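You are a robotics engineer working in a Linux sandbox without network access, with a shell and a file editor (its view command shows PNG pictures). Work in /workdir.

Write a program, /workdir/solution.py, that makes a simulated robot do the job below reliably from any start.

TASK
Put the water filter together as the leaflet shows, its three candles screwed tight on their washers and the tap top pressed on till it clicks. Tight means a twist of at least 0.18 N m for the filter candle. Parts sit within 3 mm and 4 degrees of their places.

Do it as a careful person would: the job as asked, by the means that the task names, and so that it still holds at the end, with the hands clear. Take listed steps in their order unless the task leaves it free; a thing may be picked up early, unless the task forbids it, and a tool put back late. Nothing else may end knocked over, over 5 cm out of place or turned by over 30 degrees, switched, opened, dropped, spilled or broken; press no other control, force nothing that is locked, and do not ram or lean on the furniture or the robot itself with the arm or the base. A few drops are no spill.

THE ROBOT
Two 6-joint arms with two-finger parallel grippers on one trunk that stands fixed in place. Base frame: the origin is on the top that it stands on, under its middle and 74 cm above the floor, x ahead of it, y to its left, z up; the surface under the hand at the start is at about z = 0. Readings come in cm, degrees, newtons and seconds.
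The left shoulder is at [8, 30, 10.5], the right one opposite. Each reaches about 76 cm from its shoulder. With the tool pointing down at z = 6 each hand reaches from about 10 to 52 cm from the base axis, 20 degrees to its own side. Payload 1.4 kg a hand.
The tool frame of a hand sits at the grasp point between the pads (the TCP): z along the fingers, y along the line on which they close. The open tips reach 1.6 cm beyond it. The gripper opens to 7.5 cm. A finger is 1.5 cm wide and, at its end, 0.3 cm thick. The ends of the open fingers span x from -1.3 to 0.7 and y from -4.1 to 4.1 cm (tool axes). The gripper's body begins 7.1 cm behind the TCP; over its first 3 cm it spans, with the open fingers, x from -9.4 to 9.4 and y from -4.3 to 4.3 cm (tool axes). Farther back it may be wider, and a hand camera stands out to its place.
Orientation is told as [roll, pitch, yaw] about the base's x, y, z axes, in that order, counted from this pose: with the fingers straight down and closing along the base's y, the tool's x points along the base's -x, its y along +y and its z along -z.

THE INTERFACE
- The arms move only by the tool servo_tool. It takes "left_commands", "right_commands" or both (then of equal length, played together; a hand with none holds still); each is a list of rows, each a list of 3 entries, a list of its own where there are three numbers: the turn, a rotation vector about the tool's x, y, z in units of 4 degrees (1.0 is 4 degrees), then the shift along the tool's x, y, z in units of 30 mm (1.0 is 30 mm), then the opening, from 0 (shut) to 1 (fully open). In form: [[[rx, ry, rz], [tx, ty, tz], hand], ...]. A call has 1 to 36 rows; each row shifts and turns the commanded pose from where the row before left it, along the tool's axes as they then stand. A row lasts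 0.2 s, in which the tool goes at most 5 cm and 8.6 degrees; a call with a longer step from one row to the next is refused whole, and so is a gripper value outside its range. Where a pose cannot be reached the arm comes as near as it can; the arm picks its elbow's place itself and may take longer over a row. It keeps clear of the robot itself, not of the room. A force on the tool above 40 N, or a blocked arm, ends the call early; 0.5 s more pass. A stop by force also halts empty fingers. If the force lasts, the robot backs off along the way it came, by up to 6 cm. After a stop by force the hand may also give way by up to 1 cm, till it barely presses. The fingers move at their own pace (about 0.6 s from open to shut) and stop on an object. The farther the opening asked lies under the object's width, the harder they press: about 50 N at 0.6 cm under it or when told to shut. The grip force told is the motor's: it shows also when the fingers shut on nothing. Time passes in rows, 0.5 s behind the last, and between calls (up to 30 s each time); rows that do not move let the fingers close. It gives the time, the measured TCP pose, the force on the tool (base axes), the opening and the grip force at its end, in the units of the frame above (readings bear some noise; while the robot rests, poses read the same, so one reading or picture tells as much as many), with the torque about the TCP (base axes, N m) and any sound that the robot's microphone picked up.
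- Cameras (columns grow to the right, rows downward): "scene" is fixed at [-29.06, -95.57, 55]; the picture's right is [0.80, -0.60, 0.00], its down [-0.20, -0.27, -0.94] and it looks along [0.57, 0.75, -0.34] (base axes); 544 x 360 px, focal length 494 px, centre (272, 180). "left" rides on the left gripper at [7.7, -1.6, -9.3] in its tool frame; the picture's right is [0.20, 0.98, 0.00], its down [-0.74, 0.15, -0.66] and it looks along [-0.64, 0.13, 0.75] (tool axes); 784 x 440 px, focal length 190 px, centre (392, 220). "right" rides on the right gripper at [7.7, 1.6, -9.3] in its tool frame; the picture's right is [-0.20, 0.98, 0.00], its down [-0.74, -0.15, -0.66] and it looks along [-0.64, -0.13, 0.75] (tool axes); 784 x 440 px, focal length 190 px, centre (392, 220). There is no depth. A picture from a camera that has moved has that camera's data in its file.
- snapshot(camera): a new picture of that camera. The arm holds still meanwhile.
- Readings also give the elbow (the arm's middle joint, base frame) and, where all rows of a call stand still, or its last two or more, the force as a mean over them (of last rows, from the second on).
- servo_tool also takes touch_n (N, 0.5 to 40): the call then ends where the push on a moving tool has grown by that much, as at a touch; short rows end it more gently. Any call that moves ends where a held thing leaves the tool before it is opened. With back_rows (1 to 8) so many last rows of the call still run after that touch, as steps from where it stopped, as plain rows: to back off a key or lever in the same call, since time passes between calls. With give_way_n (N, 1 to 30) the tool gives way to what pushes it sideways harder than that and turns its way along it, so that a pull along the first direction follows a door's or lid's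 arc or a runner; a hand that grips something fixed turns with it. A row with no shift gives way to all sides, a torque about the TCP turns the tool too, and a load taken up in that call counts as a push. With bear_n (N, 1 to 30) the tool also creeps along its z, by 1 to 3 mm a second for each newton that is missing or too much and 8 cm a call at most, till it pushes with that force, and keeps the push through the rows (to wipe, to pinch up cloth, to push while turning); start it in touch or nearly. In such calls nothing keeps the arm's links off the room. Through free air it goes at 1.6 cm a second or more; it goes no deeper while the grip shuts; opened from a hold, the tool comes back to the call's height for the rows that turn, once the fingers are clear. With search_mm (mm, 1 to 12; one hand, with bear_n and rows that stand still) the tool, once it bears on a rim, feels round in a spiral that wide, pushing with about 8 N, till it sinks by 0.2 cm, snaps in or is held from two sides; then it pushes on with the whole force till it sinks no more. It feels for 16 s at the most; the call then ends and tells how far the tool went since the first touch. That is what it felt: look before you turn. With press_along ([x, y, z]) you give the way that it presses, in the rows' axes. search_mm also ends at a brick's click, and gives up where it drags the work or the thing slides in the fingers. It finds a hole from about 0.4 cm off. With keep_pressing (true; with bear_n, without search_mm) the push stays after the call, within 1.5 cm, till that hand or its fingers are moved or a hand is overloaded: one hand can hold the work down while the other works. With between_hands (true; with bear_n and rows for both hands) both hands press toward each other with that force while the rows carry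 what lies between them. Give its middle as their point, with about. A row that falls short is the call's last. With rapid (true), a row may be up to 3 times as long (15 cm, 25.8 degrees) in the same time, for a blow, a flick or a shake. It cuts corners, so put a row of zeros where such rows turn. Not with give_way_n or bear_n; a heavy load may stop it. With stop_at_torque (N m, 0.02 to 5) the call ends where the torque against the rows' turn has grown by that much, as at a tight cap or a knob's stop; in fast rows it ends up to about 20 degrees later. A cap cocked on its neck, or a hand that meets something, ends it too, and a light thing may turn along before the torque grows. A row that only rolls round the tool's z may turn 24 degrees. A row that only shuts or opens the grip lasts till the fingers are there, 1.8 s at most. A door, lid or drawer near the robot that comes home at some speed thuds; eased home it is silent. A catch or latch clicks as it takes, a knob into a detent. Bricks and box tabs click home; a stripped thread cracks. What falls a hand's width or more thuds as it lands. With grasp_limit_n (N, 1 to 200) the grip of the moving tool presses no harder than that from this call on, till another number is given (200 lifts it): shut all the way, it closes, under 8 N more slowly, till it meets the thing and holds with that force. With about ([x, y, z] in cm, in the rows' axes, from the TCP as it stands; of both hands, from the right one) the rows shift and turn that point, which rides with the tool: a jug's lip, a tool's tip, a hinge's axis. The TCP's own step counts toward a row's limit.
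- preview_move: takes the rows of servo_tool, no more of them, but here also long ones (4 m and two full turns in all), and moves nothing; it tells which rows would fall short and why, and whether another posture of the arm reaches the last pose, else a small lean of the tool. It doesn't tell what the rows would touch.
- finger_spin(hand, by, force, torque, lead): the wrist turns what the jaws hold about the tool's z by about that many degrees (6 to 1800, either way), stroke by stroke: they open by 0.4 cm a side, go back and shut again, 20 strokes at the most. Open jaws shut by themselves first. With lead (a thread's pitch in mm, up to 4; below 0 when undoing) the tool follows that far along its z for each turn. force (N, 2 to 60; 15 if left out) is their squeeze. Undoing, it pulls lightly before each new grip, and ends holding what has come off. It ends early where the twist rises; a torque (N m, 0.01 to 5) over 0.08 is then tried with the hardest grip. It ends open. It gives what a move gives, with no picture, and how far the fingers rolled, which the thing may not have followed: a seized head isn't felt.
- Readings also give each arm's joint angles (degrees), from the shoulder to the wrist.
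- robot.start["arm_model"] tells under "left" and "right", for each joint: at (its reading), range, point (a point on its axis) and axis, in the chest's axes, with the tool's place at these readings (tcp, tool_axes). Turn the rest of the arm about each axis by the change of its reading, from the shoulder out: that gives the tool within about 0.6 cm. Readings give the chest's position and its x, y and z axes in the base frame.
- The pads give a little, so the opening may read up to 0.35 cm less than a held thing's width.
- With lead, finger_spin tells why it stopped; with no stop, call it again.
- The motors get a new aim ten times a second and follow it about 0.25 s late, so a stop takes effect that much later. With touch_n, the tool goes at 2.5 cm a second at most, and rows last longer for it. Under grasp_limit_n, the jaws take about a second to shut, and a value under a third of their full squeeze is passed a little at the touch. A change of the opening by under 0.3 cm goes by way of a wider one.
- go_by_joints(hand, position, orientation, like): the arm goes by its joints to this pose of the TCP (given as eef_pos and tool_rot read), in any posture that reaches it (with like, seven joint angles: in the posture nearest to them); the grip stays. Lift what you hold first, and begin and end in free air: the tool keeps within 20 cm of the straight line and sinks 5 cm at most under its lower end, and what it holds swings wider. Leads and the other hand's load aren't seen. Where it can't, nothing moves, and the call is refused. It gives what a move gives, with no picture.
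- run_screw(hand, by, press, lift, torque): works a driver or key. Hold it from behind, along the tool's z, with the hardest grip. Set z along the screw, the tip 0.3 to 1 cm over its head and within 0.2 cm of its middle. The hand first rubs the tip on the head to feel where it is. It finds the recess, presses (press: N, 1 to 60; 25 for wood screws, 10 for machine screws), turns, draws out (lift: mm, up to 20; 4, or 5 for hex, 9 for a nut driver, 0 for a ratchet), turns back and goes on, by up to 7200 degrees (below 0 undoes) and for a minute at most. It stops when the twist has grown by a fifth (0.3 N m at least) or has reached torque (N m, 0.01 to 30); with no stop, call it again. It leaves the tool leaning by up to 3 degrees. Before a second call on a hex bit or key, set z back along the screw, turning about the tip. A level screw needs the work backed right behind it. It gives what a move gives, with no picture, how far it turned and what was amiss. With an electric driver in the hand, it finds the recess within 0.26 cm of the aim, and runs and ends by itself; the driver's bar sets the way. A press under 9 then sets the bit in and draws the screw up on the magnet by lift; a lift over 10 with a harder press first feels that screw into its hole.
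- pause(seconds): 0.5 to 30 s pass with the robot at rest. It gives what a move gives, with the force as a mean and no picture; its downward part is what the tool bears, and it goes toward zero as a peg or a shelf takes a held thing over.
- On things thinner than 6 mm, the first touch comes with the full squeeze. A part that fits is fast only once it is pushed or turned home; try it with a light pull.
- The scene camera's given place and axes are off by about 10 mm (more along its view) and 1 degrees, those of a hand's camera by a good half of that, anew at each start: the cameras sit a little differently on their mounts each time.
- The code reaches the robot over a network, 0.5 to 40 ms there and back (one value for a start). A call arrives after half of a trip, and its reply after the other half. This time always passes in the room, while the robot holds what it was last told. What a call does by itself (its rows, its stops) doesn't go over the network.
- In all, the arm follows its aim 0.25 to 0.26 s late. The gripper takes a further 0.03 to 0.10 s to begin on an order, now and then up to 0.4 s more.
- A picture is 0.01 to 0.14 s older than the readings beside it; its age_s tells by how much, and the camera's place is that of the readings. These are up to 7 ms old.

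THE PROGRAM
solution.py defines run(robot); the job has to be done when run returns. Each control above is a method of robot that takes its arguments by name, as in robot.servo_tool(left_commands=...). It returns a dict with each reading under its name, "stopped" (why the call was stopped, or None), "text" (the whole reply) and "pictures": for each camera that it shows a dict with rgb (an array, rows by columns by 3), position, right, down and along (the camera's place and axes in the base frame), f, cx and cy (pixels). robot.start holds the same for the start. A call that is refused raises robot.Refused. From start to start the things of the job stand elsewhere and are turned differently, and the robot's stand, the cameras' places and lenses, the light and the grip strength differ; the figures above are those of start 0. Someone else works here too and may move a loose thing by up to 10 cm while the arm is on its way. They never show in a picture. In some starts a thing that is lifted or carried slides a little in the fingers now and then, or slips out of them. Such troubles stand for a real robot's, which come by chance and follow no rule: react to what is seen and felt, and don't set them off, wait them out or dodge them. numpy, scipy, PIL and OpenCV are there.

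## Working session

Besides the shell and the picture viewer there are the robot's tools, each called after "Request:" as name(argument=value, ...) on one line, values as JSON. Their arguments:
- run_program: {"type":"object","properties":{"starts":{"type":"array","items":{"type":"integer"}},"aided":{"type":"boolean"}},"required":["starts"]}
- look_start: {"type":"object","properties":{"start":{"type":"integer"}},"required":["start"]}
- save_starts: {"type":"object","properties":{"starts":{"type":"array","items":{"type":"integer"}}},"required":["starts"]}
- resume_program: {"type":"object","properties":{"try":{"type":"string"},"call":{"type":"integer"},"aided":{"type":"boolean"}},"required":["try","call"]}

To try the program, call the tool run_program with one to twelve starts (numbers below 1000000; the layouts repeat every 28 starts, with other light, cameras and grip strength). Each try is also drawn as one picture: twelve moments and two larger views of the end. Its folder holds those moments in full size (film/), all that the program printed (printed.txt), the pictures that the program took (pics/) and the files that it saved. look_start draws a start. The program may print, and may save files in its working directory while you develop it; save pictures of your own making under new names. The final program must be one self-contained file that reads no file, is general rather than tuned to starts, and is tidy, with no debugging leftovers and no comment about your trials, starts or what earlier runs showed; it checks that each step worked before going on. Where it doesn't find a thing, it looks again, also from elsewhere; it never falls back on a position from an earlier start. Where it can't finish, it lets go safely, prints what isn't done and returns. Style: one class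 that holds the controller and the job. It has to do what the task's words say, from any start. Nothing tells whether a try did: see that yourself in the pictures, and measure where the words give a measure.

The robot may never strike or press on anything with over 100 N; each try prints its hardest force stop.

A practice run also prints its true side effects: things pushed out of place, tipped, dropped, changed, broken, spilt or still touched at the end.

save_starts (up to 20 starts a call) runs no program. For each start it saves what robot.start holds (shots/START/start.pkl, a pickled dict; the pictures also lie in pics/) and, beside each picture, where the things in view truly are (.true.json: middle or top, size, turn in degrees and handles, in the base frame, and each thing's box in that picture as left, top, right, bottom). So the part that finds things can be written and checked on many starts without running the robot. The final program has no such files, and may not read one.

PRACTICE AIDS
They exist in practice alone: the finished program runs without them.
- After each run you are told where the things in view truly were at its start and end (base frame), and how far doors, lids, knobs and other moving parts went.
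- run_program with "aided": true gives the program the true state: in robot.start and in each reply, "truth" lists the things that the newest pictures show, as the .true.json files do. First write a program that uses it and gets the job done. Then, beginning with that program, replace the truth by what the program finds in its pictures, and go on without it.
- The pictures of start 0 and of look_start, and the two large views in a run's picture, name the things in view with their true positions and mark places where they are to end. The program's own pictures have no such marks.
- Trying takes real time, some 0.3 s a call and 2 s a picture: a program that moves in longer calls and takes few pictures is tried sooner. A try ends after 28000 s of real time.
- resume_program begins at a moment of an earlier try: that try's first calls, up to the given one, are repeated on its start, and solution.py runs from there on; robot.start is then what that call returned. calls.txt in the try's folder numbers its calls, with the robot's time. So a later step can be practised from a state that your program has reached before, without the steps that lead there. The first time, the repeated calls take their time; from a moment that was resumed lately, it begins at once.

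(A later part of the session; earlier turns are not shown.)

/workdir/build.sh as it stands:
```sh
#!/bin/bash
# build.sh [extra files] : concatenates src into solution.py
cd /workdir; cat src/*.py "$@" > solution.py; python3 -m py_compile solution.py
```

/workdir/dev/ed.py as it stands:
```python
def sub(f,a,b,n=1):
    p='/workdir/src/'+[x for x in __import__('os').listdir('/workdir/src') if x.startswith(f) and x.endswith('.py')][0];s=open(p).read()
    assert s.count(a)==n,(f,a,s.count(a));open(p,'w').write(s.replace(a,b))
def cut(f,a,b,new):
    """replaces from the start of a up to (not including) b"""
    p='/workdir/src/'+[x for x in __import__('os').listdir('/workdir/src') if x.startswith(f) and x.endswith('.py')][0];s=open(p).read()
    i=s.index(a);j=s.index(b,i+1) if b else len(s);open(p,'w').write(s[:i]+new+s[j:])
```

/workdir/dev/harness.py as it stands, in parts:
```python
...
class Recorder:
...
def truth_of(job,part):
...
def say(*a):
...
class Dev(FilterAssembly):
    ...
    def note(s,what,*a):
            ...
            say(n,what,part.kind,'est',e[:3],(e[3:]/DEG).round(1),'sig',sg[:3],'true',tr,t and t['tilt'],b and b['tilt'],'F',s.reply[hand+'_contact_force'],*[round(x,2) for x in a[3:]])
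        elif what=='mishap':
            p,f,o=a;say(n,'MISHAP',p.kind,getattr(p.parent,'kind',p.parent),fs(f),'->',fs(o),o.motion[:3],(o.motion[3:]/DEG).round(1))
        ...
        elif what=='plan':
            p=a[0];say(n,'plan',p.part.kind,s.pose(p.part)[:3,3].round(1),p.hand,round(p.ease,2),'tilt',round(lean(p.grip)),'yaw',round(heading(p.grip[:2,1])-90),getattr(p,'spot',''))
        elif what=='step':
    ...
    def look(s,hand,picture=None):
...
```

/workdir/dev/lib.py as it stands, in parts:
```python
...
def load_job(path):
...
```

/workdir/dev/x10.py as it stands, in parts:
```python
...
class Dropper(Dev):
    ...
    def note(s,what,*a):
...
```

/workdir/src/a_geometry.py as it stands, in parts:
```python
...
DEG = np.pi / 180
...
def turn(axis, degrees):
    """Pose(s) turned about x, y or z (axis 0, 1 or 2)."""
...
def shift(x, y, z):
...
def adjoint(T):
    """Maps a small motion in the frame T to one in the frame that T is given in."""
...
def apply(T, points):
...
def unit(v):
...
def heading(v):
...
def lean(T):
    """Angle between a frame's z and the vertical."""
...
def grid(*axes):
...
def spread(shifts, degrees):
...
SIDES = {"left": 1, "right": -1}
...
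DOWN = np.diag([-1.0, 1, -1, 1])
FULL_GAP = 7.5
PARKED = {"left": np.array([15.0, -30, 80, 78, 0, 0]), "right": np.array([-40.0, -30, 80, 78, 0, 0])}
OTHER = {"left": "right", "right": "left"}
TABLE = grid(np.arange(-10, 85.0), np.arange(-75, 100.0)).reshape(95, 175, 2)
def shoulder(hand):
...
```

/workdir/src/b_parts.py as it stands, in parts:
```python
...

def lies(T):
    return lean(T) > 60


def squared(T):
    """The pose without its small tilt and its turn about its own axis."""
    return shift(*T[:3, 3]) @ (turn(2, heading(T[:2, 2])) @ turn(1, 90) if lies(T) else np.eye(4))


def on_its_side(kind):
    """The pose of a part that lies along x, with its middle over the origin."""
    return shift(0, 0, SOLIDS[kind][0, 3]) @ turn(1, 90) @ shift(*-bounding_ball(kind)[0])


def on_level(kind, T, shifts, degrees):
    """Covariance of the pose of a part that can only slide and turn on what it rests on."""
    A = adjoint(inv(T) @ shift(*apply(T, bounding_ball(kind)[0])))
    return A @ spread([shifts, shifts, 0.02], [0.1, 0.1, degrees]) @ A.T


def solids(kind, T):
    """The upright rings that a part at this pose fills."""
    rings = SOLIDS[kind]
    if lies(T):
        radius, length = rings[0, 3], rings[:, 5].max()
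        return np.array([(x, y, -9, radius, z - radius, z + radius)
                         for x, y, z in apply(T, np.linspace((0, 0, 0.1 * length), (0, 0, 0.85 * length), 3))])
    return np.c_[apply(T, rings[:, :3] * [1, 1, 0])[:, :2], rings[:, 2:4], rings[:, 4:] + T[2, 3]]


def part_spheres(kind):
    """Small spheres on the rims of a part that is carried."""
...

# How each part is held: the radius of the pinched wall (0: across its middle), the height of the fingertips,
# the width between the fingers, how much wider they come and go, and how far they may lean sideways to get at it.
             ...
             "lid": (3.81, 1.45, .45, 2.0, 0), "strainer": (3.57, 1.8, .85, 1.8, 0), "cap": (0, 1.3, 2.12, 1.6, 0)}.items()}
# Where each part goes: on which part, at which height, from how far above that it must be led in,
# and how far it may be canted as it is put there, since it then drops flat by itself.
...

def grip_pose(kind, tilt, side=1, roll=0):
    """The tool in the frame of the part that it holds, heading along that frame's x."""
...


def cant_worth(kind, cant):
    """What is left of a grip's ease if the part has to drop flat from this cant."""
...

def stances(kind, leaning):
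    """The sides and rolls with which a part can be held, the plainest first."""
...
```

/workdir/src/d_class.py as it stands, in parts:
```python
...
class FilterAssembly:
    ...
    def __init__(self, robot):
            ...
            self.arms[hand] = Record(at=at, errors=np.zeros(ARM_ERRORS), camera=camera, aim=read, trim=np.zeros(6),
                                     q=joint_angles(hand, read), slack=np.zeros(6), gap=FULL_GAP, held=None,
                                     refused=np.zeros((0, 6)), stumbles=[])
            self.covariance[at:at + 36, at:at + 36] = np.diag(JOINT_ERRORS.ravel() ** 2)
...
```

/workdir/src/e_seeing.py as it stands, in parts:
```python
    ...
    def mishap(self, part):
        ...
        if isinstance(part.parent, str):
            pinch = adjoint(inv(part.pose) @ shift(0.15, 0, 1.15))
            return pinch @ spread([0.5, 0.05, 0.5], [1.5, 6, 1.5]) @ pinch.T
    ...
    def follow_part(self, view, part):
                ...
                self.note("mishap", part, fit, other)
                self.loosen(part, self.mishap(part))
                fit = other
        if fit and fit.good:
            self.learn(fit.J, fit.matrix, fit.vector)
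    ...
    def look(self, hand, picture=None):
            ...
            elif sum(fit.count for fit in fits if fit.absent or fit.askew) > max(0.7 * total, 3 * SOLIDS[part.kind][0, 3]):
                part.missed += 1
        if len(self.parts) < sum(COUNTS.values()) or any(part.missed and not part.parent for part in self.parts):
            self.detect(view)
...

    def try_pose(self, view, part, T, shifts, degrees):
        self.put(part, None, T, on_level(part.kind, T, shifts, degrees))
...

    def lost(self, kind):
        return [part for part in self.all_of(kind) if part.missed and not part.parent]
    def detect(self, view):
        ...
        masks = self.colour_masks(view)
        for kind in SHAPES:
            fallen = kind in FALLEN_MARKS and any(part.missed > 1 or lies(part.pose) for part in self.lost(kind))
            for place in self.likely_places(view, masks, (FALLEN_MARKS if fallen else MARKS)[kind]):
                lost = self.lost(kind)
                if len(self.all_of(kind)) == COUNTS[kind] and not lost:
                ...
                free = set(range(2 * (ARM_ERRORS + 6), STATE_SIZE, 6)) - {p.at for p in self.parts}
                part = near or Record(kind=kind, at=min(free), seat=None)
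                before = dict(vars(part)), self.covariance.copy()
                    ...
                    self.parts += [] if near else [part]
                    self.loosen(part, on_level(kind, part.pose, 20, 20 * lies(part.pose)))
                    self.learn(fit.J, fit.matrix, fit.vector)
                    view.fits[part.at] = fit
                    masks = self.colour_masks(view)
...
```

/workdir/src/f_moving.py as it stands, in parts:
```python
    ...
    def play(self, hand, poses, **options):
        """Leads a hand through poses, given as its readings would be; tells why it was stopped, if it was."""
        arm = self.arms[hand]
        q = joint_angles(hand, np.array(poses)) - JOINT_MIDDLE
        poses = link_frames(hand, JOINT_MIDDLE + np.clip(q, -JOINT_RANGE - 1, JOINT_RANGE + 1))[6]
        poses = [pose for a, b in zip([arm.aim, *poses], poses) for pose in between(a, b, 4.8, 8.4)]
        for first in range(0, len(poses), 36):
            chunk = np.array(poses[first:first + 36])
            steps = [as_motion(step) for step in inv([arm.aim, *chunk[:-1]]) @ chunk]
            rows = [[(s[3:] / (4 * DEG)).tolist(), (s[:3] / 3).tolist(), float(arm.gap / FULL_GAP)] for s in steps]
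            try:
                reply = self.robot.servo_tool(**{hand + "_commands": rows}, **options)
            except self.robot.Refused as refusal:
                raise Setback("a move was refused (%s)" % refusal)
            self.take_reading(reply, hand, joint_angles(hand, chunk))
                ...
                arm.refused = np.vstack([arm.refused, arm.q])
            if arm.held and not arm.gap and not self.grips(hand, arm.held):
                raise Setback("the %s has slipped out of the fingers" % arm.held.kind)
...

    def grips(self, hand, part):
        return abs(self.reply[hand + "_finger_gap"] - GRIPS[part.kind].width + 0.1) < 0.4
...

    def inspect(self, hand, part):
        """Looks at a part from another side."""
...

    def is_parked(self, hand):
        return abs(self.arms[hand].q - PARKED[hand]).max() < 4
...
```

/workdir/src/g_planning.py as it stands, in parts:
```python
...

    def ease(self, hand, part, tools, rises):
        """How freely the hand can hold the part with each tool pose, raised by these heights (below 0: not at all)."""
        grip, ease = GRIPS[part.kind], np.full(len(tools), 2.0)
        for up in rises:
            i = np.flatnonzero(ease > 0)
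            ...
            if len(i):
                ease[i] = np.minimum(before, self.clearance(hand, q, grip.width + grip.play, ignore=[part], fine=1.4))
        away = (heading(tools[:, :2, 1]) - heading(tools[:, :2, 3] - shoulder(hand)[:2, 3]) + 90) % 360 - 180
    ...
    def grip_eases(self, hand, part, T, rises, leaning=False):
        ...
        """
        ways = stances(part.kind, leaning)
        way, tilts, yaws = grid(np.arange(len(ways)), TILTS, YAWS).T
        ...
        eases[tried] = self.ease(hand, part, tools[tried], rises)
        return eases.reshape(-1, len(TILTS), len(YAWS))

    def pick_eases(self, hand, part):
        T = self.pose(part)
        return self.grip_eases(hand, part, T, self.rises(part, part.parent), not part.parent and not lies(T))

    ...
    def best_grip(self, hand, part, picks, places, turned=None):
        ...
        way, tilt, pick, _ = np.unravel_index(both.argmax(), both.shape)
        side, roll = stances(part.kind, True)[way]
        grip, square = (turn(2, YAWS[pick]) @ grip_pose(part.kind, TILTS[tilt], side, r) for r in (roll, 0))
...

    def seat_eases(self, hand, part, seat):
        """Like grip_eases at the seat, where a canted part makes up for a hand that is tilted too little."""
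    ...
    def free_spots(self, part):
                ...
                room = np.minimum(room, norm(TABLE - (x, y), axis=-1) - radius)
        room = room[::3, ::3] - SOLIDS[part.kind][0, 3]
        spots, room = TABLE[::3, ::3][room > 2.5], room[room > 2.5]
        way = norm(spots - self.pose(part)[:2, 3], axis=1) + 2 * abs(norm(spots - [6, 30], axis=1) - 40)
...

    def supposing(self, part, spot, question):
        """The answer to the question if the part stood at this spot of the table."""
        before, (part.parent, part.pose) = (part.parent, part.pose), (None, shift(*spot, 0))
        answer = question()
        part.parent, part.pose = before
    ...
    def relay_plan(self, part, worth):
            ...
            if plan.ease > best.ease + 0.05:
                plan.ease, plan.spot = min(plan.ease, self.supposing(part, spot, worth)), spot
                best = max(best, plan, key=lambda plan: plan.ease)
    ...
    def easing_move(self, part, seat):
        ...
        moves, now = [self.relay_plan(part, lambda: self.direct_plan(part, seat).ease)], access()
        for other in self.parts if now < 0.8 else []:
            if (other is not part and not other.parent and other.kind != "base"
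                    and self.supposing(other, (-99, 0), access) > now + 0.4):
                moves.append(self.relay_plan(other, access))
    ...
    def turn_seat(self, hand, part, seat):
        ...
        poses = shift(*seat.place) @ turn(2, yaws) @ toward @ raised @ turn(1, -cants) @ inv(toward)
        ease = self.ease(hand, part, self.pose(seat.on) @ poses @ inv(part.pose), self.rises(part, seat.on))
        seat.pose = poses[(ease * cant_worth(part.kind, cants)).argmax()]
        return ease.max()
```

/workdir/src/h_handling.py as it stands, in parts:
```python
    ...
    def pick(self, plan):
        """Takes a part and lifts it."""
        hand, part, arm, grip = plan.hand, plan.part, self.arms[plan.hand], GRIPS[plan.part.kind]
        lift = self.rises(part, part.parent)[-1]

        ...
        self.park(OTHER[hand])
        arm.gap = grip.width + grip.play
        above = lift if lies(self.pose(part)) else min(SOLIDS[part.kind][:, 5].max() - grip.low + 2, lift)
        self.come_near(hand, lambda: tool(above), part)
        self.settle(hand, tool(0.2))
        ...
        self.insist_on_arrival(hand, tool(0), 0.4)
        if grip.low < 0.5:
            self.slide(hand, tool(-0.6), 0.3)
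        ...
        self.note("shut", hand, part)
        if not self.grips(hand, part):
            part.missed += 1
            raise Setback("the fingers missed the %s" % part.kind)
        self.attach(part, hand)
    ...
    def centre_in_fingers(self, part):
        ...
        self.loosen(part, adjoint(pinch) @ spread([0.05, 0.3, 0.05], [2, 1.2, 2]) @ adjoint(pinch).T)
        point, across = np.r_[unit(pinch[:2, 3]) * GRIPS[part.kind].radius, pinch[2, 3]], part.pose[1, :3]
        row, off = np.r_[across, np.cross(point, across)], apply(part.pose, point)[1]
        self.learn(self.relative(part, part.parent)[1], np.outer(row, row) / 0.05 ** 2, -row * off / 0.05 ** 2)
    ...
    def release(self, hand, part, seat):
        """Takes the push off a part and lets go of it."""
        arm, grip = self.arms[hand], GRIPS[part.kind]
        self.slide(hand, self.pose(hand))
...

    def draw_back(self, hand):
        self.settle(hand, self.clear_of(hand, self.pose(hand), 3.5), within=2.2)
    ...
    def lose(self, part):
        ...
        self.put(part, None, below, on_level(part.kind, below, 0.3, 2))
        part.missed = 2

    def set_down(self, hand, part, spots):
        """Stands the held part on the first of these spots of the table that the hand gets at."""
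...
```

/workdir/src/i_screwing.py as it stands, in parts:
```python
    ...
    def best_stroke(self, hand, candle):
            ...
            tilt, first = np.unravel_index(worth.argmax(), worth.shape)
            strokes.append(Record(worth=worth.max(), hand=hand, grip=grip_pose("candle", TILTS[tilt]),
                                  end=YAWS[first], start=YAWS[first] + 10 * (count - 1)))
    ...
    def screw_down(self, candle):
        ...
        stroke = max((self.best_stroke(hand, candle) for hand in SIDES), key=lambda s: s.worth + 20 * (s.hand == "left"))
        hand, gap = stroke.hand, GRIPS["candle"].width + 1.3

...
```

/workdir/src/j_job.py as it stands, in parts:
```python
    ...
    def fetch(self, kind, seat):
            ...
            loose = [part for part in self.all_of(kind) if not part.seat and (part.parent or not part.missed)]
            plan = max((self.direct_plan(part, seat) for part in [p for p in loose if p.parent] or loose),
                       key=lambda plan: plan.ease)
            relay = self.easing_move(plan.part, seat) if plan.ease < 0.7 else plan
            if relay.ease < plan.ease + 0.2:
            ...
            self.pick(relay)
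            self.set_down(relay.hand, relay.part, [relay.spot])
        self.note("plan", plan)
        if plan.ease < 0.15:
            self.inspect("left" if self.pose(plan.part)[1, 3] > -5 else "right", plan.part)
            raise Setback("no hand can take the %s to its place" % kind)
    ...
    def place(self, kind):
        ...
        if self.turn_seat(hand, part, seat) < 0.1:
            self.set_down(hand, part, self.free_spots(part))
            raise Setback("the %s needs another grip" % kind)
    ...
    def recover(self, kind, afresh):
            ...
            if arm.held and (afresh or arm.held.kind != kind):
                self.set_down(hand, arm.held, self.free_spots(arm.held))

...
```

```bash
cd /workdir && cp -r src /tmp/src_bak1 && cat > dev/_e.py <<'EOF'
from ed import *
cut('b_','def lies(T):','def solids(','''def lies(T):
    return lean(T) > 60


def stands(T):
    return T[2, 2] > 0.5


def squared(T):
    """The pose without its small tilt and its turn about its own axis."""
    return shift(*T[:3, 3]) @ (turn(2, heading(T[:2, 2])) @ turn(1, 90) if lies(T) else turn(1, 180 * (T[2, 2] < 0)))


def middle(kind, T):
    return apply(T, bounding_ball(kind)[0])


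def rests(kind):
    """The poses in which a part may come to rest over the origin: upright, on its head, or lying any way."""
    centre = bounding_ball(kind)[0]
    lying = shift(0, 0, SOLIDS[kind][0, 3]) @ turn(2, np.arange(0, 360, 15)) @ turn(1, 90) @ shift(*-centre)
    return np.array([np.eye(4), shift(*2 * centre) @ turn(1, 180), *lying])


def on_level(kind, T, shifts, degrees):
    """Covariance of the pose of a part that slides and turns on what it rests on; on its head it may also lean."""
    A, tilt = adjoint(inv(T) @ shift(*middle(kind, T))), 0.1 if stands(T) or lies(T) else 6
    return A @ spread([shifts, shifts, 0.02], [tilt, tilt, degrees]) @ A.T


''')
sub('b_','''rings[:, 2:4], rings[:, 4:] + T[2, 3]]''','''rings[:, 2:4], rings[:, 4:] + T[2, 3] * stands(T)]''')
cut('b_','# How each part is held','# Where each part goes','''def make_hold(radius, low, width, play, roll=0, ahead=0.0):
    """How a part is held: the radius of the pinched wall (0: across its middle), the height of the fingertips, the
    width between them, how much wider they come and go, how far they may lean sideways and reach past its middle."""
    return Record(radius=radius, low=low, width=width, play=play, roll=roll, ahead=ahead)


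HOLDS = {"seal": make_hold(0, 1.6, 1.28, 1.6, roll=20), "tap top": make_hold(0, 1.0, 2.98, 1.6, roll=14),
         "deck": make_hold(0, 2.2, 1.38, 1.8), "washer": make_hold(0, .12, 3.6, 1.5),
         "candle": make_hold(0, 7.0, 2.74, 1.6, roll=6), "tank": make_hold(7.89, 9.3, .3, 2.4, ahead=.4),
         "lid": make_hold(3.81, 1.45, .45, 2.0), "strainer": make_hold(3.57, 1.8, .85, 1.8),
         "cap": make_hold(0, 1.3, 2.12, 1.6)}
# How a part that has fallen over is held in order to be laid down another way.
SIDE_HOLDS = {"seal": make_hold(0, .12, 1.28, 1.8), "tap top": make_hold(0, .7, 2.98, 1.8),
              "candle": make_hold(0, 1.4, 4.58, 1.8)}
''')
cut('b_','def grip_pose(','def cant_worth','''def grip_pose(hold, tilt, side=1, roll=0):
    """The tool in the frame of the part that it holds, heading along that frame's x."""
    a = np.asarray(tilt) * DEG
    pinch = shift(hold.ahead, side * hold.radius, hold.low + 0.55 * abs(np.sin(a)) + 0.45 * np.cos(a))
    return pinch @ turn(0, roll) @ tool_pose(0, tilt) @ inv(PINCH)


''')
sub('a_','''FULL_GAP = 7.5
''','''FULL_GAP = 7.5
PINCH = shift(0.15, 0, 1.15)
''')
cut('b_','def stances(',None,'''def stances(hold, leaning):
    """The sides and rolls with which a part can be held, the plainest first."""
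    rolls = np.array([0, -0.5, 0.5, -1, 1]) * hold.roll if leaning and hold.roll else [0]
    return grid([1, -1] if hold.radius else [1], rolls)
''')
sub('d_','''gap=FULL_GAP, held=None,
                                     refused''','''gap=FULL_GAP, held=None,
                                     hold=None, refused''')
# seeing
sub('e_','''inv(part.pose) @ shift(0.15, 0, 1.15))''','''inv(part.pose) @ PINCH)''')
sub('e_','''                self.loosen(part, self.mishap(part))
                fit = other
''','''                self.loosen(part, self.mishap(part))
                fit, part.upset = other, part.upset or not part.parent
''')
sub('e_','''                part.missed += 1
''','''                part.missed, part.upset = part.missed + 1, True
''')
cut('e_','    def try_pose(','    def lost(','''    def try_rest(self, view, part, centre, rest, shifts, degrees=6):
        """Fits a part that rests like this on the table, where its middle shows in line with the centre."""
        eye = self.pose(self.arms[view.hand].camera)[:3, 3]
        place = eye + (centre - eye) * (middle(part.kind, rest)[2] - eye[2]) / min(centre[2] - eye[2], -1)
        T = shift(*(place - middle(part.kind, rest))[:2], 0) @ rest
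        self.put(part, None, T, on_level(part.kind, T, shifts, degrees * lies(T) + 2 * (degrees > 0)))
        return self.fit_part(view, part)

    def try_place(self, view, part, place, fallen):
        """Fits a part that may stand about here, turned any way, or rest in any way if it may have fallen."""
        slack = 0.3 + 0.15 * MARKS[part.kind][3] * (2 if part.kind == "tank" else 1) + 0.2 * fallen
        centre = np.r_[place, (FALLEN_MARKS if fallen else MARKS)[part.kind][1]]
        if fallen:
            fits = [(self.try_rest(view, part, centre, rest, slack), rest) for rest in rests(part.kind)]
        else:
            fits = [(self.try_rest(view, part, np.r_[place, bounding_ball(part.kind)[0][2]], np.eye(4), slack, 0), np.eye(4))]
        fit, rest = max(fits, key=lambda tried: tried[0].colours - tried[0].misfit + 0.1 * np.log(tried[0].count)
                        + 0.05 * stands(tried[1]) if tried[0] else -9)
        if not fit or fit.share < 0.4:
            return None
        if part.kind in PERIODS:
            camera = self.pose(self.arms[view.hand].camera)
            rest = turn(2, heading(fit.pose[:2, 0]) + best_turn(view, camera, part.kind, fit.pose, self.scene(part)))
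        fit = self.try_rest(view, part, middle(part.kind, fit.pose), rest, 0.5)
        if not fit or part.kind in PERIODS and (fit.marks < 14 or fit.marks_share < 0.62):
            return None
        return fit

    def adopt(self, part, fit):
        """Takes the pose of a part on the table from this fit alone."""
        self.loosen(part, on_level(part.kind, part.pose, 20, 20 * lies(part.pose)))
        self.learn(fit.J, fit.matrix, fit.vector)

''')
cut('e_','''        for kind in SHAPES:
            fallen''','''                lost = self.lost(kind)''','''        for kind, mark in [*MARKS.items(), *FALLEN_MARKS.items()]:
            fallen = mark is not MARKS[kind]
            for place in self.likely_places(view, masks, mark) if not fallen or self.round else []:
''')
sub('e_','''Record(kind=kind, at=min(free), seat=None)''','''Record(kind=kind, at=min(free), seat=None, upset=self.round > 0)''')
sub('e_','''                    self.loosen(part, on_level(kind, part.pose, 20, 20 * lies(part.pose)))
                    self.learn(fit.J, fit.matrix, fit.vector)
''','''                    self.adopt(part, fit)
''')
# moving
sub('f_','''not self.grips(hand, arm.held):''','''not self.grips(hand):''')
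cut('f_','    def grips(','    def go(','''    def grips(self, hand):
        return abs(self.reply[hand + "_finger_gap"] - self.arms[hand].hold.width + 0.1) < 0.4

''')
cut('f_','    def inspect(','    def is_parked','''    def inspect(self, hand, part, sideways=False):
        """Looks at a part from another side, if asked as squarely across its axis as can be."""
        T, radius = self.pose(part), bounding_ball(part.kind)[1]
        centre = middle(part.kind, T)
        away, tilt, back = grid(np.arange(-90, 91, 15), np.arange(-10, 71, 10), [2 + radius, 4 + radius, 8 + radius]).T
        tools = shift(*centre) @ tool_pose(heading(centre - shoulder(hand)[:3, 3]) + away, tilt) @ shift(-2.5, 0, -back)
        q, sight = self.joints_for(hand, tools), (tools @ self.arms[hand].camera.pose)[:, :3, 3] - centre
        novelty = np.minimum(norm(q - self.arms[hand].q, axis=1), 40) + self.rng.uniform(0, 20, len(q))
        poor = 100 * abs(unit(sight) @ T[:3, 2]) + 3 * back if sideways else 0.3 * abs(tilt - 10) + abs(back - 4 - radius)
        free = np.minimum(self.clearance(hand, q, load=self.load(hand)), 2.2)
        self.go(hand, tools[(100 * free + novelty - poor).argmax()])
        return self.look(hand)

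    def nearer_hand(self, part):
        return "left" if self.pose(part)[1, 3] > -5 else "right"

    def study(self, part):
        """Tells from several sides in which way a part that may have been upset has come to rest."""
        hand, ways, misfits = self.nearer_hand(part), rests(part.kind), 0
        self.park(OTHER[hand])
        for count in range(5):
            view = self.inspect(hand, part, sideways=True)
            centre = middle(part.kind, self.pose(part))
            fits = [self.try_rest(view, part, centre, rest, 0.4) for rest in ways]
            misfits += np.array([fit.misfit if fit else 2 for fit in fits])
            best = misfits.argmin()
            fit = self.try_rest(view, part, centre, ways[best], 0.4)
            self.note("study", part, view, fits, misfits)
            if not fit or not fit.good:
                part.missed = 1
                raise Setback("the %s is not where it was" % part.kind)
            self.adopt(part, fit)
            if count and misfits[ways[:, :3, 2] @ ways[best, :3, 2] < 0.7].min() > misfits[best] + 0.4:
                break
        part.upset = False

''')
# planning
sub('g_','''    def ease(self, hand, part, tools, rises):''','''    def ease(self, hand, part, hold, tools, rises):''')
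sub('g_','''        grip, ease = GRIPS[part.kind], np.full(len(tools), 2.0)
''','''        ease = np.full(len(tools), 2.0)
''')
sub('g_','grip.width + grip.play','hold.width + hold.play')
cut('g_','        ways = stances(','        return eases.reshape','''        hold = HOLDS[part.kind]
        ways = stances(hold, leaning)
        way, tilts, yaws = grid(np.arange(len(ways)), TILTS, YAWS).T
        tools = squared(T) @ turn(2, yaws) @ grip_pose(hold, tilts, *ways[way.astype(int)].T)
        tried = ((tilts >= 0) | lies(self.pose(part))) & (tools[:, 2, 2] < -0.2) & (abs(tools[:, 2, 1]) < 0.35)
        eases = np.full(len(tools), -1.0)
        eases[tried] = self.ease(hand, part, hold, tools[tried], rises)
''')
sub('g_','''not part.parent and not lies(T))''','''not part.parent and stands(T))''')
cut('g_','''        side, roll = stances(''','    def seat_eases','''        hold, ease = HOLDS[part.kind], min(both.max() / 1.4, picks[way, tilt, pick] + 0.2)
        side, roll = stances(hold, True)[way]
        grip, square = (turn(2, YAWS[pick]) @ grip_pose(hold, TILTS[tilt], side, r) for r in (roll, 0))
        return Record(hand=hand, part=part, ease=ease, hold=hold, grip=grip, square=square)

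    def side_plan(self, part):
        """The easiest grip across the middle of a part that lies, or that stands on its head and is to lie."""
        T, hold = self.pose(part), SIDE_HOLDS[part.kind]
        tilts, yaws = grid(TILTS, heading(T[:2, 2]) + np.array([0, 180]) if lies(T) else YAWS).T
        tools = shift(*middle(part.kind, T)[:2], 0) @ turn(2, yaws) @ grip_pose(hold, tilts)
        worth = 1 - abs(tilts - 10) / 150 if lies(T) else np.minimum(abs(tilts) / 56, 1) ** 2
        eases = np.array([self.ease(hand, part, hold, tools, self.rises(part, None)) * worth for hand in SIDES])
        hand, best = np.unravel_index(eases.argmax(), eases.shape)
        grip = inv(squared(T)) @ tools[best]
        return Record(hand=list(SIDES)[hand], part=part, ease=eases.max(), hold=hold, grip=grip, square=grip, spot=None)

    def lying_seat(self, hand, part):
        """A place and a direction to lay the held part in, from which it can be taken to its seat."""
        seat, best, axis = self.next_seat(part.kind), (0.2, None), part.pose[:3, 2]
        turned = tool_pose(YAWS[::2], np.degrees(np.arctan(-axis[2] / axis[0]))) @ part.pose
        turned[:, :3, 3] -= middle(part.kind, turned)[:, 0] - [0, 0, SOLIDS[part.kind][0, 3]]
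        places = self.supposing(part, rests(part.kind)[2], lambda: [self.seat_eases(h, part, seat) for h in SIDES])
        for spot in self.free_spots(part)[:40]:
            poses = shift(*spot, 0) @ turned
            eases = self.ease(hand, part, self.arms[hand].hold, poses @ inv(part.pose), self.rises(part, None))
            for T, ease in zip(poses[eases > best[0]], eases[eases > best[0]]):
                onward = self.supposing(part, T, lambda: max(
                    self.best_grip(h, part, self.pick_eases(h, part), there).ease for h, there in zip(SIDES, places)))
                best = max(best, (min(ease, max(onward, 0.25)), Record(on=None, pose=T)), key=lambda way: way[0])
            if best[0] > 1:
                break
        return best[1]

''')
sub('g_','''        room = room[::3, ::3] - SOLIDS[part.kind][0, 3]
''','''        room = room[::3, ::3] - max(SOLIDS[part.kind][0, 3], bounding_ball(part.kind)[0][2])
''')
cut('g_','    def supposing(','        answer = question()','''    def supposing(self, part, T, question):
        """The answer to the question if the part rested on the table at this pose."""
        before, (part.parent, part.pose) = (part.parent, part.pose), (None, T)
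''')
sub('g_','self.supposing(part, spot, worth)','self.supposing(part, shift(*spot, 0), worth)')
sub('g_','self.supposing(other, (-99, 0), access)','self.supposing(other, shift(-99, 0, 0), access)')
sub('g_','''        for other in self.parts if now < 0.8 else []:
''','''        if not stands(self.pose(part)) and moves[0].ease < 0.7:
            moves.append(self.side_plan(part))
        for other in self.parts if now < 0.8 else []:
''')
sub('g_','''        ease = self.ease(hand, part, self.pose(seat.on) @ poses @ inv(part.pose), self.rises(part, seat.on))
''','''        tools = self.pose(seat.on) @ poses @ inv(part.pose)
        ease = self.ease(hand, part, self.arms[hand].hold, tools, self.rises(part, seat.on))
''')
# handling
sub('h_','''        hand, part, arm, grip = plan.hand, plan.part, self.arms[plan.hand], GRIPS[plan.part.kind]
''','''        hand, part, arm, hold = plan.hand, plan.part, self.arms[plan.hand], plan.hold
''')
sub('h_','''        arm.gap = grip.width + grip.play
        above = lift if lies(self.pose(part)) else min(SOLIDS[part.kind][:, 5].max() - grip.low + 2, lift)
''','''        arm.hold, arm.gap = hold, hold.width + hold.play
        above = min(SOLIDS[part.kind][:, 5].max() - hold.low + 2, lift) if stands(self.pose(part)) else lift
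''')
sub('h_','if grip.low < 0.5','if hold.low < 0.5')
sub('h_','''        if not self.grips(hand, part):
            part.missed += 1
''','''        if not self.grips(hand):
            part.missed, part.upset = 1, True
''')
sub('h_','inv(part.pose) @ shift(0.15, 0, 1.15)','inv(part.pose) @ PINCH')
sub('h_','''        point, across = np.r_[unit(pinch[:2, 3]) * GRIPS[part.kind].radius, pinch[2, 3]], part.pose[1, :3]
''','''        point, across = np.r_[unit(pinch[:2, 3]) * HOLDS[part.kind].radius, pinch[2, 3]], part.pose[1, :3]
''')
cut('h_','''        arm, grip = self.arms[hand], GRIPS''','    def draw_back','''        arm = self.arms[hand]
        self.slide(hand, self.pose(hand))
        self.set_gap(hand, arm.hold.width + arm.hold.play)
        arm.held = None
        if seat.on:
            seat.pose = shift(*seat.place) @ turn(2, heading(seat.pose[:2, 0]))
            self.put(part, seat.on, seat.pose, spread(0.25, [3, 3, 1]))
            self.loosen_stack(0.05)
        else:
            self.put(part, None, seat.pose, on_level(part.kind, seat.pose, 0.3, 2))

''')
sub('h_','''        part.missed = 2
''','''        part.missed, part.upset = 2, True
''')
cut('h_','    def set_down(',None,'''    def set_down(self, hand, part, spot=None):
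        """Puts the held part on the table: at this spot, or at the first free one that the hand gets at."""
        if self.arms[hand].hold is HOLDS[part.kind]:
            seats = (make_seat(None, (*at, 0)) for at in (self.free_spots(part) if spot is None else [spot]))
            seat = next((seat for seat in seats if self.turn_seat(hand, part, seat) > 0.4), None)
        else:
            seat = self.lying_seat(hand, part)
        if not seat:
            raise Setback("there is no room to set the %s down" % part.kind)
        self.hover(hand, part, seat)
        self.lower(hand, part, seat, -0.3)
        self.release(hand, part, seat)
        part.upset = lies(part.pose)
        self.draw_back(hand)
        self.confirm(hand, part)
''')
sub('i_','grip_pose("candle", TILTS[tilt])','grip_pose(HOLDS["candle"], TILTS[tilt])')
sub('i_','GRIPS["candle"]','HOLDS["candle"]')
cut('j_','''            plan = max((self.direct_plan''','''            relay = self.easing''','''            for part in loose:
                if part.upset and kind in FALLEN_MARKS and not part.parent:
                    self.study(part)
            plan = max((self.direct_plan(part, seat) for part in [p for p in loose if p.parent] or loose),
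                       key=lambda plan: plan.ease)
''')
sub('j_','[relay.spot])','relay.spot)')
sub('j_','''"left" if self.pose(plan.part)[1, 3] > -5 else "right", plan.part''','''self.nearer_hand(plan.part), plan.part''')
sub('j_','self.set_down(hand, part, self.free_spots(part))','self.set_down(hand, part)')
sub('j_','self.set_down(hand, arm.held, self.free_spots(arm.held))','self.set_down(hand, arm.held)')
sub('j_','not self.grips(hand, arm.held)','not self.grips(hand)')
EOF
cd dev && python3 _e.py && cd .. && grep -n "GRIPS\|on_its_side\|try_pose" src/* dev/harness.py dev/x10.py dev/lib.py dev/plans.py
```

```text
dev/x10.py:10:            arm.gap=GRIPS[kind].width+1.5;super().play(hand,[arm.aim]*3)
```

```bash
cd /workdir && sed -i 's/GRIPS\[kind\].width/arm.hold.width/' dev/x10.py && python3 - <<'EOF'
p='/workdir/dev/harness.py';s=open(p).read()
s=s.replace("        elif what=='mishap':","""        elif what=='study':
            p,v,fits,m=a;t=truth_of(s,p);b=m.argmin();names=['up','down']+[str(y) for y in range(0,360,15)];W=rests(p.kind)[:,:3,2];o=np.where(W@W[b]<.7,m,99).argmin()
            C=s.pose(s.arms[v.hand].camera);w=C[:3,3]-middle(p.kind,s.pose(p))
            say(n,'STUDY',p.kind,names[b],round(m[b],2),'next',names[o],round(m[o],2),'dist',round(norm(w)),'along',round(unit(w)@W[b],2),t and (t['tilt'],t['yaw']))
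            v.sightings=None;pickle.dump((v,C,s.pose(p),p.kind,getattr(p,'laid',None)),open(f'st_{n:04d}.pkl','wb'))
        elif what=='mishap':""")
s=s.replace("'tilt',round(lean(p.grip))","'side' if p.hold is not HOLDS[p.part.kind] else '','tilt',round(lean(p.grip))")
open(p,'w').write(s)
EOF
cat > dev/x12.py <<'EOF'
class Layer(Dev):
    random_lay=False
    def screw_down(s,c): pass
    def lying_seat(s,hand,part):
        if not s.random_lay: return super().lying_seat(hand,part)
        axis=part.pose[:3,2];turned=tool_pose(YAWS,np.degrees(np.arctan(-axis[2]/axis[0])))@part.pose
        turned[:,:3,3]-=middle(part.kind,turned)[:,0]-[0,0,SOLIDS[part.kind][0,3]]
        for spot in s.rng.permutation(s.free_spots(part)):
            poses=shift(*spot,0)@turned;e=s.ease(hand,part,s.arms[hand].hold,poses@inv(part.pose),[0,4])
            if e.max()>.7 and spot[0]<56 and spot[1]>-30: return Record(on=None,pose=s.rng.permutation(poses[e>.7])[0])
    def lay(s,part,plan):
        s.note('plan',plan);s.pick(plan);arm=s.arms[plan.hand];arm.hold=copy.copy(arm.hold);s.set_down(plan.hand,part)
    def fit(s,kind):
        if kind in FALLEN_MARKS:
            s.search('base');s.search(kind);s.random_lay=True;s.rng=np.random.default_rng(int(s.reply['time_s']*10))
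            plan=max((s.direct_plan(p,s.next_seat(kind)) for p in s.all_of(kind) if not p.seat),key=lambda p:p.ease);part=plan.part
            try:
                s.lay(part,plan)
                if kind!='candle' and s.rng.random()<.35:
                    c=bounding_ball(kind)[0];part.pose=part.pose@shift(*2*c)@turn(1,180)
                    plan=s.relay_plan(part,lambda:2)
                    if plan.ease>.4:
                        s.note('plan',plan);s.pick(plan);s.set_down(plan.hand,part,plan.spot);part.pose=part.pose@shift(*2*c)@turn(1,180)
                    else: part.pose=part.pose@shift(*2*c)@turn(1,180)
                else: s.lay(part,s.side_plan(part))
                part.laid=part.pose[:3,2].copy();say(s.robot.n,'LAID',kind,middle(kind,part.pose).round(1),'heading',round(heading(part.laid)%360),'z',part.laid[2].round(1))
                s.park_both();s.lose(part)
            except Setback as e: s.note('setback',e)
            s.random_lay=False
        super().fit(kind)
STEPS[:]=['seal','tap top','deck','candle']
@guarded
def run(robot,box):
    job=Layer(Recorder(robot));box.append(job)
    job.assemble()
EOF
./build.sh dev/harness.py dev/x12.py && OMP_NUM_THREADS=1 python3 - <<'EOF'
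import sys;sys.path.insert(0,'dev')
from lib import *
job=load_job('runs/027_start18/ck_end.pkl')
for p in job.parts: p.upset=False
for a in job.arms.values(): a.hold=None;a.refused=np.zeros((0,6))
part=job.all_of('seal')[0];print(job.pose(part))
for flip in (0,1):
    if flip: part.pose=part.pose@shift(0,0,2.5)@turn(1,180)
    t=time.time();seat=job.next_seat('seal');p=job.direct_plan(part,seat);m=job.easing_move(part,seat);print(heading(part.pose[:2,2]),p.ease,m.ease,m.hand,m.spot,lean(m.grip),time.time()-t)
    if m.spot is None:
        keep=part.pose;job.arms[m.hand].hold=m.hold;job.arms[m.hand].held=part;part.parent=m.hand;part.pose=inv(m.grip)
        s=job.lying_seat(m.hand,part);print(s.pose,time.time()-t);part.parent=None;job.arms[m.hand].held=None
        part.pose=s.pose;print(job.direct_plan(part,seat).ease);part.pose=keep
EOF
```

```text
[[ 0.    0.55  0.83 59.35]
 [-0.    0.83 -0.55 19.07]
 [-1.   -0.    0.    0.63]
 [ 0.    0.    0.    1.  ]]
-33.662522585527874 -0.8 -0.5866666666666667 left None 18.00000000000003 0.263934850692749Traceback (most recent call last):
  File "<stdin>", line 12, in <module>
AttributeError: 'NoneType' object has no attribute 'pose'
```

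```bash
cd /workdir && OMP_NUM_THREADS=1 python3 - <<'EOF'
import sys;sys.path.insert(0,'dev')
from lib import *
job=load_job('runs/027_start18/ck_end.pkl')
for a in job.arms.values(): a.hold=None;a.refused=np.zeros((0,6))
print(job.clutter[10+50:10+72:2,75+8:75+30:2].round())
part=job.all_of('seal')[0];T=job.pose(part);hold=SIDE_HOLDS['seal']
tools=shift(*middle('seal',T)[:2],0)@turn(2,heading(T[:2,2]))@grip_pose(hold,TILTS[12:])
q=job.joints_for('left',tools);print(TILTS[12:]);print(joint_margin(q));print(job.clearance('left',q,3.1,ignore=[part],fine=1.4))
job.clutter*=0;job.room=None;print(job.clearance('left',q,3.1,ignore=[part],fine=1.4))
L=pickle.load(open('runs/027_start18/log.pkl','rb'));print([t for t in L[23][2]['truth'] if 'leaf' in t['name']])
EOF
```

```text
[[ 0.  0.  0.  0.  0.  0.  0.  0.  0.  0.  0.]
 [ 0.  0.  0.  0.  0.  0.  0.  0.  0.  0.  0.]
 [ 2.  0.  0.  0.  0.  0.  0.  0.  0.  0.  0.]
 [ 5.  3.  3.  3.  0.  0.  0.  0.  0.  0.  0.]
 [ 8.  6.  6.  6.  0.  0.  0.  0.  0.  0.  0.]
 [11.  9.  9.  9.  0.  0.  0.  0.  0.  0.  0.]
 [14. 12. 12. 12.  0.  0.  0.  0.  0.  0.  0.]
 [17. 16. 10. 16.  0.  0.  0.  0.  0.  0.  0.]
 [20. 19. 19. 19.  0.  0.  0.  0.  0.  0.  0.]
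 [23. 22. 22.  3.  0.  0.  0.  0.  0.  0.  0.]
 [26. 25. 25. 25.  0.  0.  0.  0.  0.  0.  0.]]
[ 0.  4.  8. 12. 16. 20. 24. 28. 32. 36. 40. 44. 48. 52. 56. 60. 64. 68. 72.]
[-8.49 -5.48 -4.08 -4.08 -4.08 -4.08  3.25  8.04 11.46 14.28 16.72 18.9  20.88 22.67 24.31 25.78 27.11 28.27 29.27]
[-5.69 -3.89 -3.05 -3.05 -3.05 -3.05 -1.7  -1.55 -1.6  -0.6  -0.6  -0.5  -0.54 -0.56 -1.46 -2.45 -3.43 -4.4  -5.36]
[-5.69 -3.89 -3.05 -3.05 -3.05 -3.05  0.46  0.28  0.05 -0.36 -0.45 -0.5  -0.54 -0.56 -1.46 -2.45 -3.43 -4.4  -5.36]
[{'name': 'water filter leaflet', 'centre': [61.9, -5.0, 13.3], 'size': [42.0, 19.3, 26.5], 'yaw': -90.0, 'tilt': 0, 'foot_top_z': [0.0, 26.5]}]
```

```bash
cd /workdir && cat > dev/_e.py <<'EOF'
from ed import *
cut('b_','SIDE_HOLDS =','# Where each part goes','''SIDE_HOLDS = {"seal": make_hold(0, .12, 1.28, 2.0, skew=40), "tap top": make_hold(0, .7, 2.98, 1.8, skew=10),
              "candle": make_hold(0, 1.4, 4.58, 1.8, skew=12)}
''')
sub('b_','roll=20','skew=20');sub('b_','roll=14','skew=14');sub('b_','roll=6','skew=6')
sub('b_','play, roll=0, ahead','play, skew=0, ahead');sub('b_','play=play, roll=roll','play=play, skew=skew')
sub('b_','how far they may lean sideways and reach past its middle','how askew they may close, and how far past its middle')
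sub('b_','hold.roll','hold.skew',2)
cut('g_','        tilts, yaws = grid(TILTS, heading(T','    def lying_seat','''        tilts, yaws, skews = (grid(TILTS, heading(T[:2, 2]) + np.array([0, 180]), np.linspace(-1, 1, 9) * hold.skew)
                              if lies(T) else grid(TILTS, YAWS, [0])).T
        tools, square = (shift(*middle(part.kind, T)[:2], 0) @ turn(2, yaws + skew) @ grip_pose(hold, tilts)
                         for skew in (skews, 0))
        worth = 1 - abs(tilts - 10) / 150 - abs(skews) / 80 if lies(T) else np.minimum(abs(tilts) / 56, 1) ** 2
        eases = np.array([self.ease(hand, part, hold, tools, self.rises(part, None)) * worth for hand in SIDES])
        hand, best = np.unravel_index(eases.argmax(), eases.shape)
        return Record(hand=list(SIDES)[hand], part=part, ease=eases.max(), hold=hold, spot=None,
                      grip=inv(squared(T)) @ tools[best], square=inv(squared(T)) @ square[best])

''')
EOF
cd dev && python3 _e.py && cd .. && OMP_NUM_THREADS=1 python3 - <<'EOF'
import sys;sys.path.insert(0,'dev')
from lib import *
job=load_job('runs/027_start18/ck_end.pkl')
for p in job.parts: p.upset=False
for a in job.arms.values(): a.hold=None;a.refused=np.zeros((0,6))
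part=job.all_of('seal')[0];seat=job.next_seat('seal')
m=job.side_plan(part);print(m.ease,m.hand,lean(squared(part.pose)@m.grip),heading((squared(part.pose)@m.grip)[:2,1])-90)
for h in SIDES: job.arms[h].q=PARKED[h]
rng=np.random.default_rng(0)
for kind in FALLEN_MARKS:
  part=job.all_of(kind)[0];keep=part.pose;seat=job.next_seat('seal') if kind!='candle' else make_seat(job.all_of('base')[0],(4.2,0,17.8));job.next_seat=lambda k,seat=seat,o=job.next_seat:seat if k==kind else o(k)
  for i in range(10):
    part.pose=keep;spots=job.free_spots(part);spots=spots[(spots[:,0]<58)&(spots[:,1]>-25)&(spots[:,1]<55)];spot=rng.permutation(spots)[0]
    part.pose=shift(*spot,0)@rests(kind)[rng.integers(2,26) if i or kind=='candle' else 1];t=time.time()
    p=job.direct_plan(part,seat);s=f'{kind} {spot} h{heading(part.pose[:2,2]):.0f} direct {p.ease:.1f}'
    if p.ease<.7:
        m=job.easing_move(part,seat);s+=f' move {m.part.kind} {m.ease:.1f} {m.hand} {m.spot}'
        if m.spot is None and m.ease>0:
            job.arms[m.hand].hold=m.hold;job.arms[m.hand].held=part;part.parent=m.hand;part.pose=inv(m.square)
            se=job.lying_seat(m.hand,part);part.parent=None;job.arms[m.hand].held=None
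            if se: part.pose=se.pose;s+=f' lay {se.pose[:2,3].round()} h{heading(part.pose[:2,2]):.0f} -> {job.direct_plan(part,seat).ease:.1f}'
    print(s,f'{time.time()-t:.0f}s')
  part.pose=keep
EOF
```

```text
0.44500363561749456 left 44.0 -63.66252258552787
seal [56. 30.] h0 direct -0.8 move seal 0.2 left None 1s
seal [26. 27.] h-60 direct -0.8 move seal 0.7 left None lay [30.  3.] h-60 -> 1.5 1s
seal [50. -6.] h165 direct 1.3 0s
seal [29.  9.] h-75 direct 1.0 0s
seal [56. 21.] h-105 direct -0.8 move seal 0.5 left None lay [28. -0.] h-160 -> 1.4 2s
seal [38. 33.] h0 direct -0.8 move seal 1.2 left None lay [30.  3.] h-60 -> 1.5 1s
seal [41. 42.] h-90 direct 0.8 0s
seal [29.  3.] h60 direct -0.8 move seal 1.7 right None lay [33.  0.] h140 -> 1.6 1s
seal [29. 33.] h-30 direct -0.8 move seal 1.6 left None lay [30.  3.] h-60 -> 1.5 1s
seal [50. -9.] h90 direct 0.8 0s
tap top [41. 51.] h0 direct -0.8 move tap top 0.6 left None 1s
tap top [41. 36.] h-45 direct -0.8 move tap top 1.2 left None lay [27.  3.] h140 -> 1.3 1s
tap top [29.  6.] h120 direct 1.1 0s
tap top [44. 33.] h90 direct -0.8 move tank 1.4 left [59. 39.] 0s
tap top [32. 30.] h-105 direct -0.8 move tap top 0.9 left None lay [27.  3.] h180 -> 1.3 1s
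tap top [23.  6.] h165 direct 1.3 0s
tap top [29.  3.] h60 direct -0.8 move tap top 1.8 right None lay [34.  0.] h120 -> 1.3 1s
tap top [ 20. -24.] h135 direct 1.0 0s
tap top [38. -6.] h-75 direct 1.3 0s
tap top [29. 30.] h-90 direct -0.8 move tap top 1.3 left None lay [27.  3.] h-180 -> 1.3 1s
candle [56. 27.] h0 direct -0.8 move candle 0.4 left None lay [33.  3.] h-80 -> 1.4 0s
candle [29. 30.] h180 direct -0.8 move candle 0.8 left None lay [25.  3.] h160 -> 1.5 1s
candle [56. 27.] h-150 direct -0.8 move candle -0.4 left None 0s
candle [29.  6.] h45 direct -0.8 move candle 1.6 right None lay [ 48. -48.] h60 -> 0.7 1s
candle [56. 27.] h-120 direct -0.8 move candle 1.2 left None lay [25.  3.] h160 -> 1.5 1s
candle [29. 30.] h90 direct 1.5 0s
candle [29. 30.] h-150 direct -0.8 move candle 1.2 left None lay [25.  3.] h160 -> 1.5 7s
candle [29.  6.] h-120 direct 1.5 0s
candle [56. 27.] h15 direct -0.8 move candle -0.4 left None 0s
candle [29.  6.] h105 direct -0.8 move candle 1.9 left None lay [25.  3.] h160 -> 1.5 3s
```

```bash
cd /workdir && cat > dev/_e.py <<'EOF'
from ed import *
sub('g_','np.minimum(abs(tilts) / 56, 1) ** 2','np.minimum(abs(tilts) / 32, 1) ** 2')
cut('g_','    def lying_seat','    def seat_eases','''    def lying_seat(self, hand, part):
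        """A place and a direction to lay the held part in, from which it can be taken to its seat.

        Where the hand cannot tilt far enough, the part is let go at a slant, from which it tips over.
        """
        kind, (x, _, z), best = part.kind, part.pose[:3, 2], (0.2, None)
        level, seat = np.degrees(np.arctan(-z / x)), self.next_seat(kind)
        flat, slanted = (on_table(kind, tool_pose(YAWS[::2], tilt) @ part.pose) for tilt in (level, np.clip(level, -34, 30)))
        places = self.supposing(part, flat[0], lambda: {h: self.seat_eases(h, part, seat) for h in SIDES})

        def onward():
            return max(0.25, *(self.best_grip(h, part, self.pick_eases(h, part), places[h]).ease for h in SIDES))
        for spot in shift(*self.free_spots(part)[:40].T, 0):
            eases = self.ease(hand, part, self.arms[hand].hold, spot @ slanted @ inv(part.pose), self.rises(part, None))
            for i in np.flatnonzero(eases > best[0]):
                worth = min(eases[i], self.supposing(part, spot @ flat[i], onward))
                if worth > best[0]:
                    best = worth, Record(on=None, pose=spot @ slanted[i], rest=spot @ flat[i])
            if best[0] > 1:
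                break
        return best[1]

''')
cut('b_','def rests(kind):','def on_level','''def on_table(kind, poses):
    """Poses of a part that is turned like this and touches the table, with its middle over the origin."""
    centre, upward = bounding_ball(kind)[0], abs(poses[:, 2, 2])
    height = centre[2] * upward + SOLIDS[kind][0, 3] * np.sqrt(np.maximum(1 - upward ** 2, 0))
    return shift(0, 0, height) @ shift(*-(poses[:, :3, :3] @ centre + poses[:, :3, 3]).T) @ poses


def rests(kind):
    """The poses in which a part may come to rest: upright, on its head, or lying any way."""
    return on_table(kind, np.array([np.eye(4), turn(1, 180), *turn(2, np.arange(0, 360, 15)) @ turn(1, 90)]))


''')
sub('g_','''        seat.pose = poses[(ease * cant_worth(part.kind, cants)).argmax()]
''','''        best = (ease * cant_worth(part.kind, cants)).argmax()
        seat.pose, seat.rest = poses[best], shift(*seat.place) @ turn(2, yaws[best])
''')
cut('h_','''        arm.held = None
        if seat.on:''','    def draw_back','''        arm.held, seat.pose = None, seat.rest
        self.put(part, seat.on, seat.pose, spread(0.25, [3, 3, 1]) if seat.on else on_level(part.kind, seat.pose, 0.3, 2))
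        if seat.on:
            self.loosen_stack(0.05)

''')
EOF
cd dev && python3 _e.py && cd .. && python3 - <<'EOF'
p='/workdir/dev/x12.py';s=open(p).read()
i=s.index("        axis=part.pose");j=s.index("    def lay(")
s=s[:i]+"""        x,_,z=part.pose[:3,2];level=np.degrees(np.arctan(-z/x));flat,sl=(on_table(part.kind,tool_pose(YAWS,t)@part.pose) for t in (level,np.clip(level,-34,30)))
        for spot in s.rng.permutation(s.free_spots(part)):
            if spot[0]>54 or spot[1]<-25: continue
            S=shift(*spot,0);e=s.ease(hand,part,s.arms[hand].hold,S@sl@inv(part.pose),[0,4])
            if e.max()>.7: i=s.rng.permutation(np.flatnonzero(e>.7))[0];return Record(on=None,pose=S@sl[i],rest=S@flat[i])
"""+s[j:]
open(p,'w').write(s)
EOF
./build.sh dev/harness.py dev/x12.py
```

```text
(no output)
```

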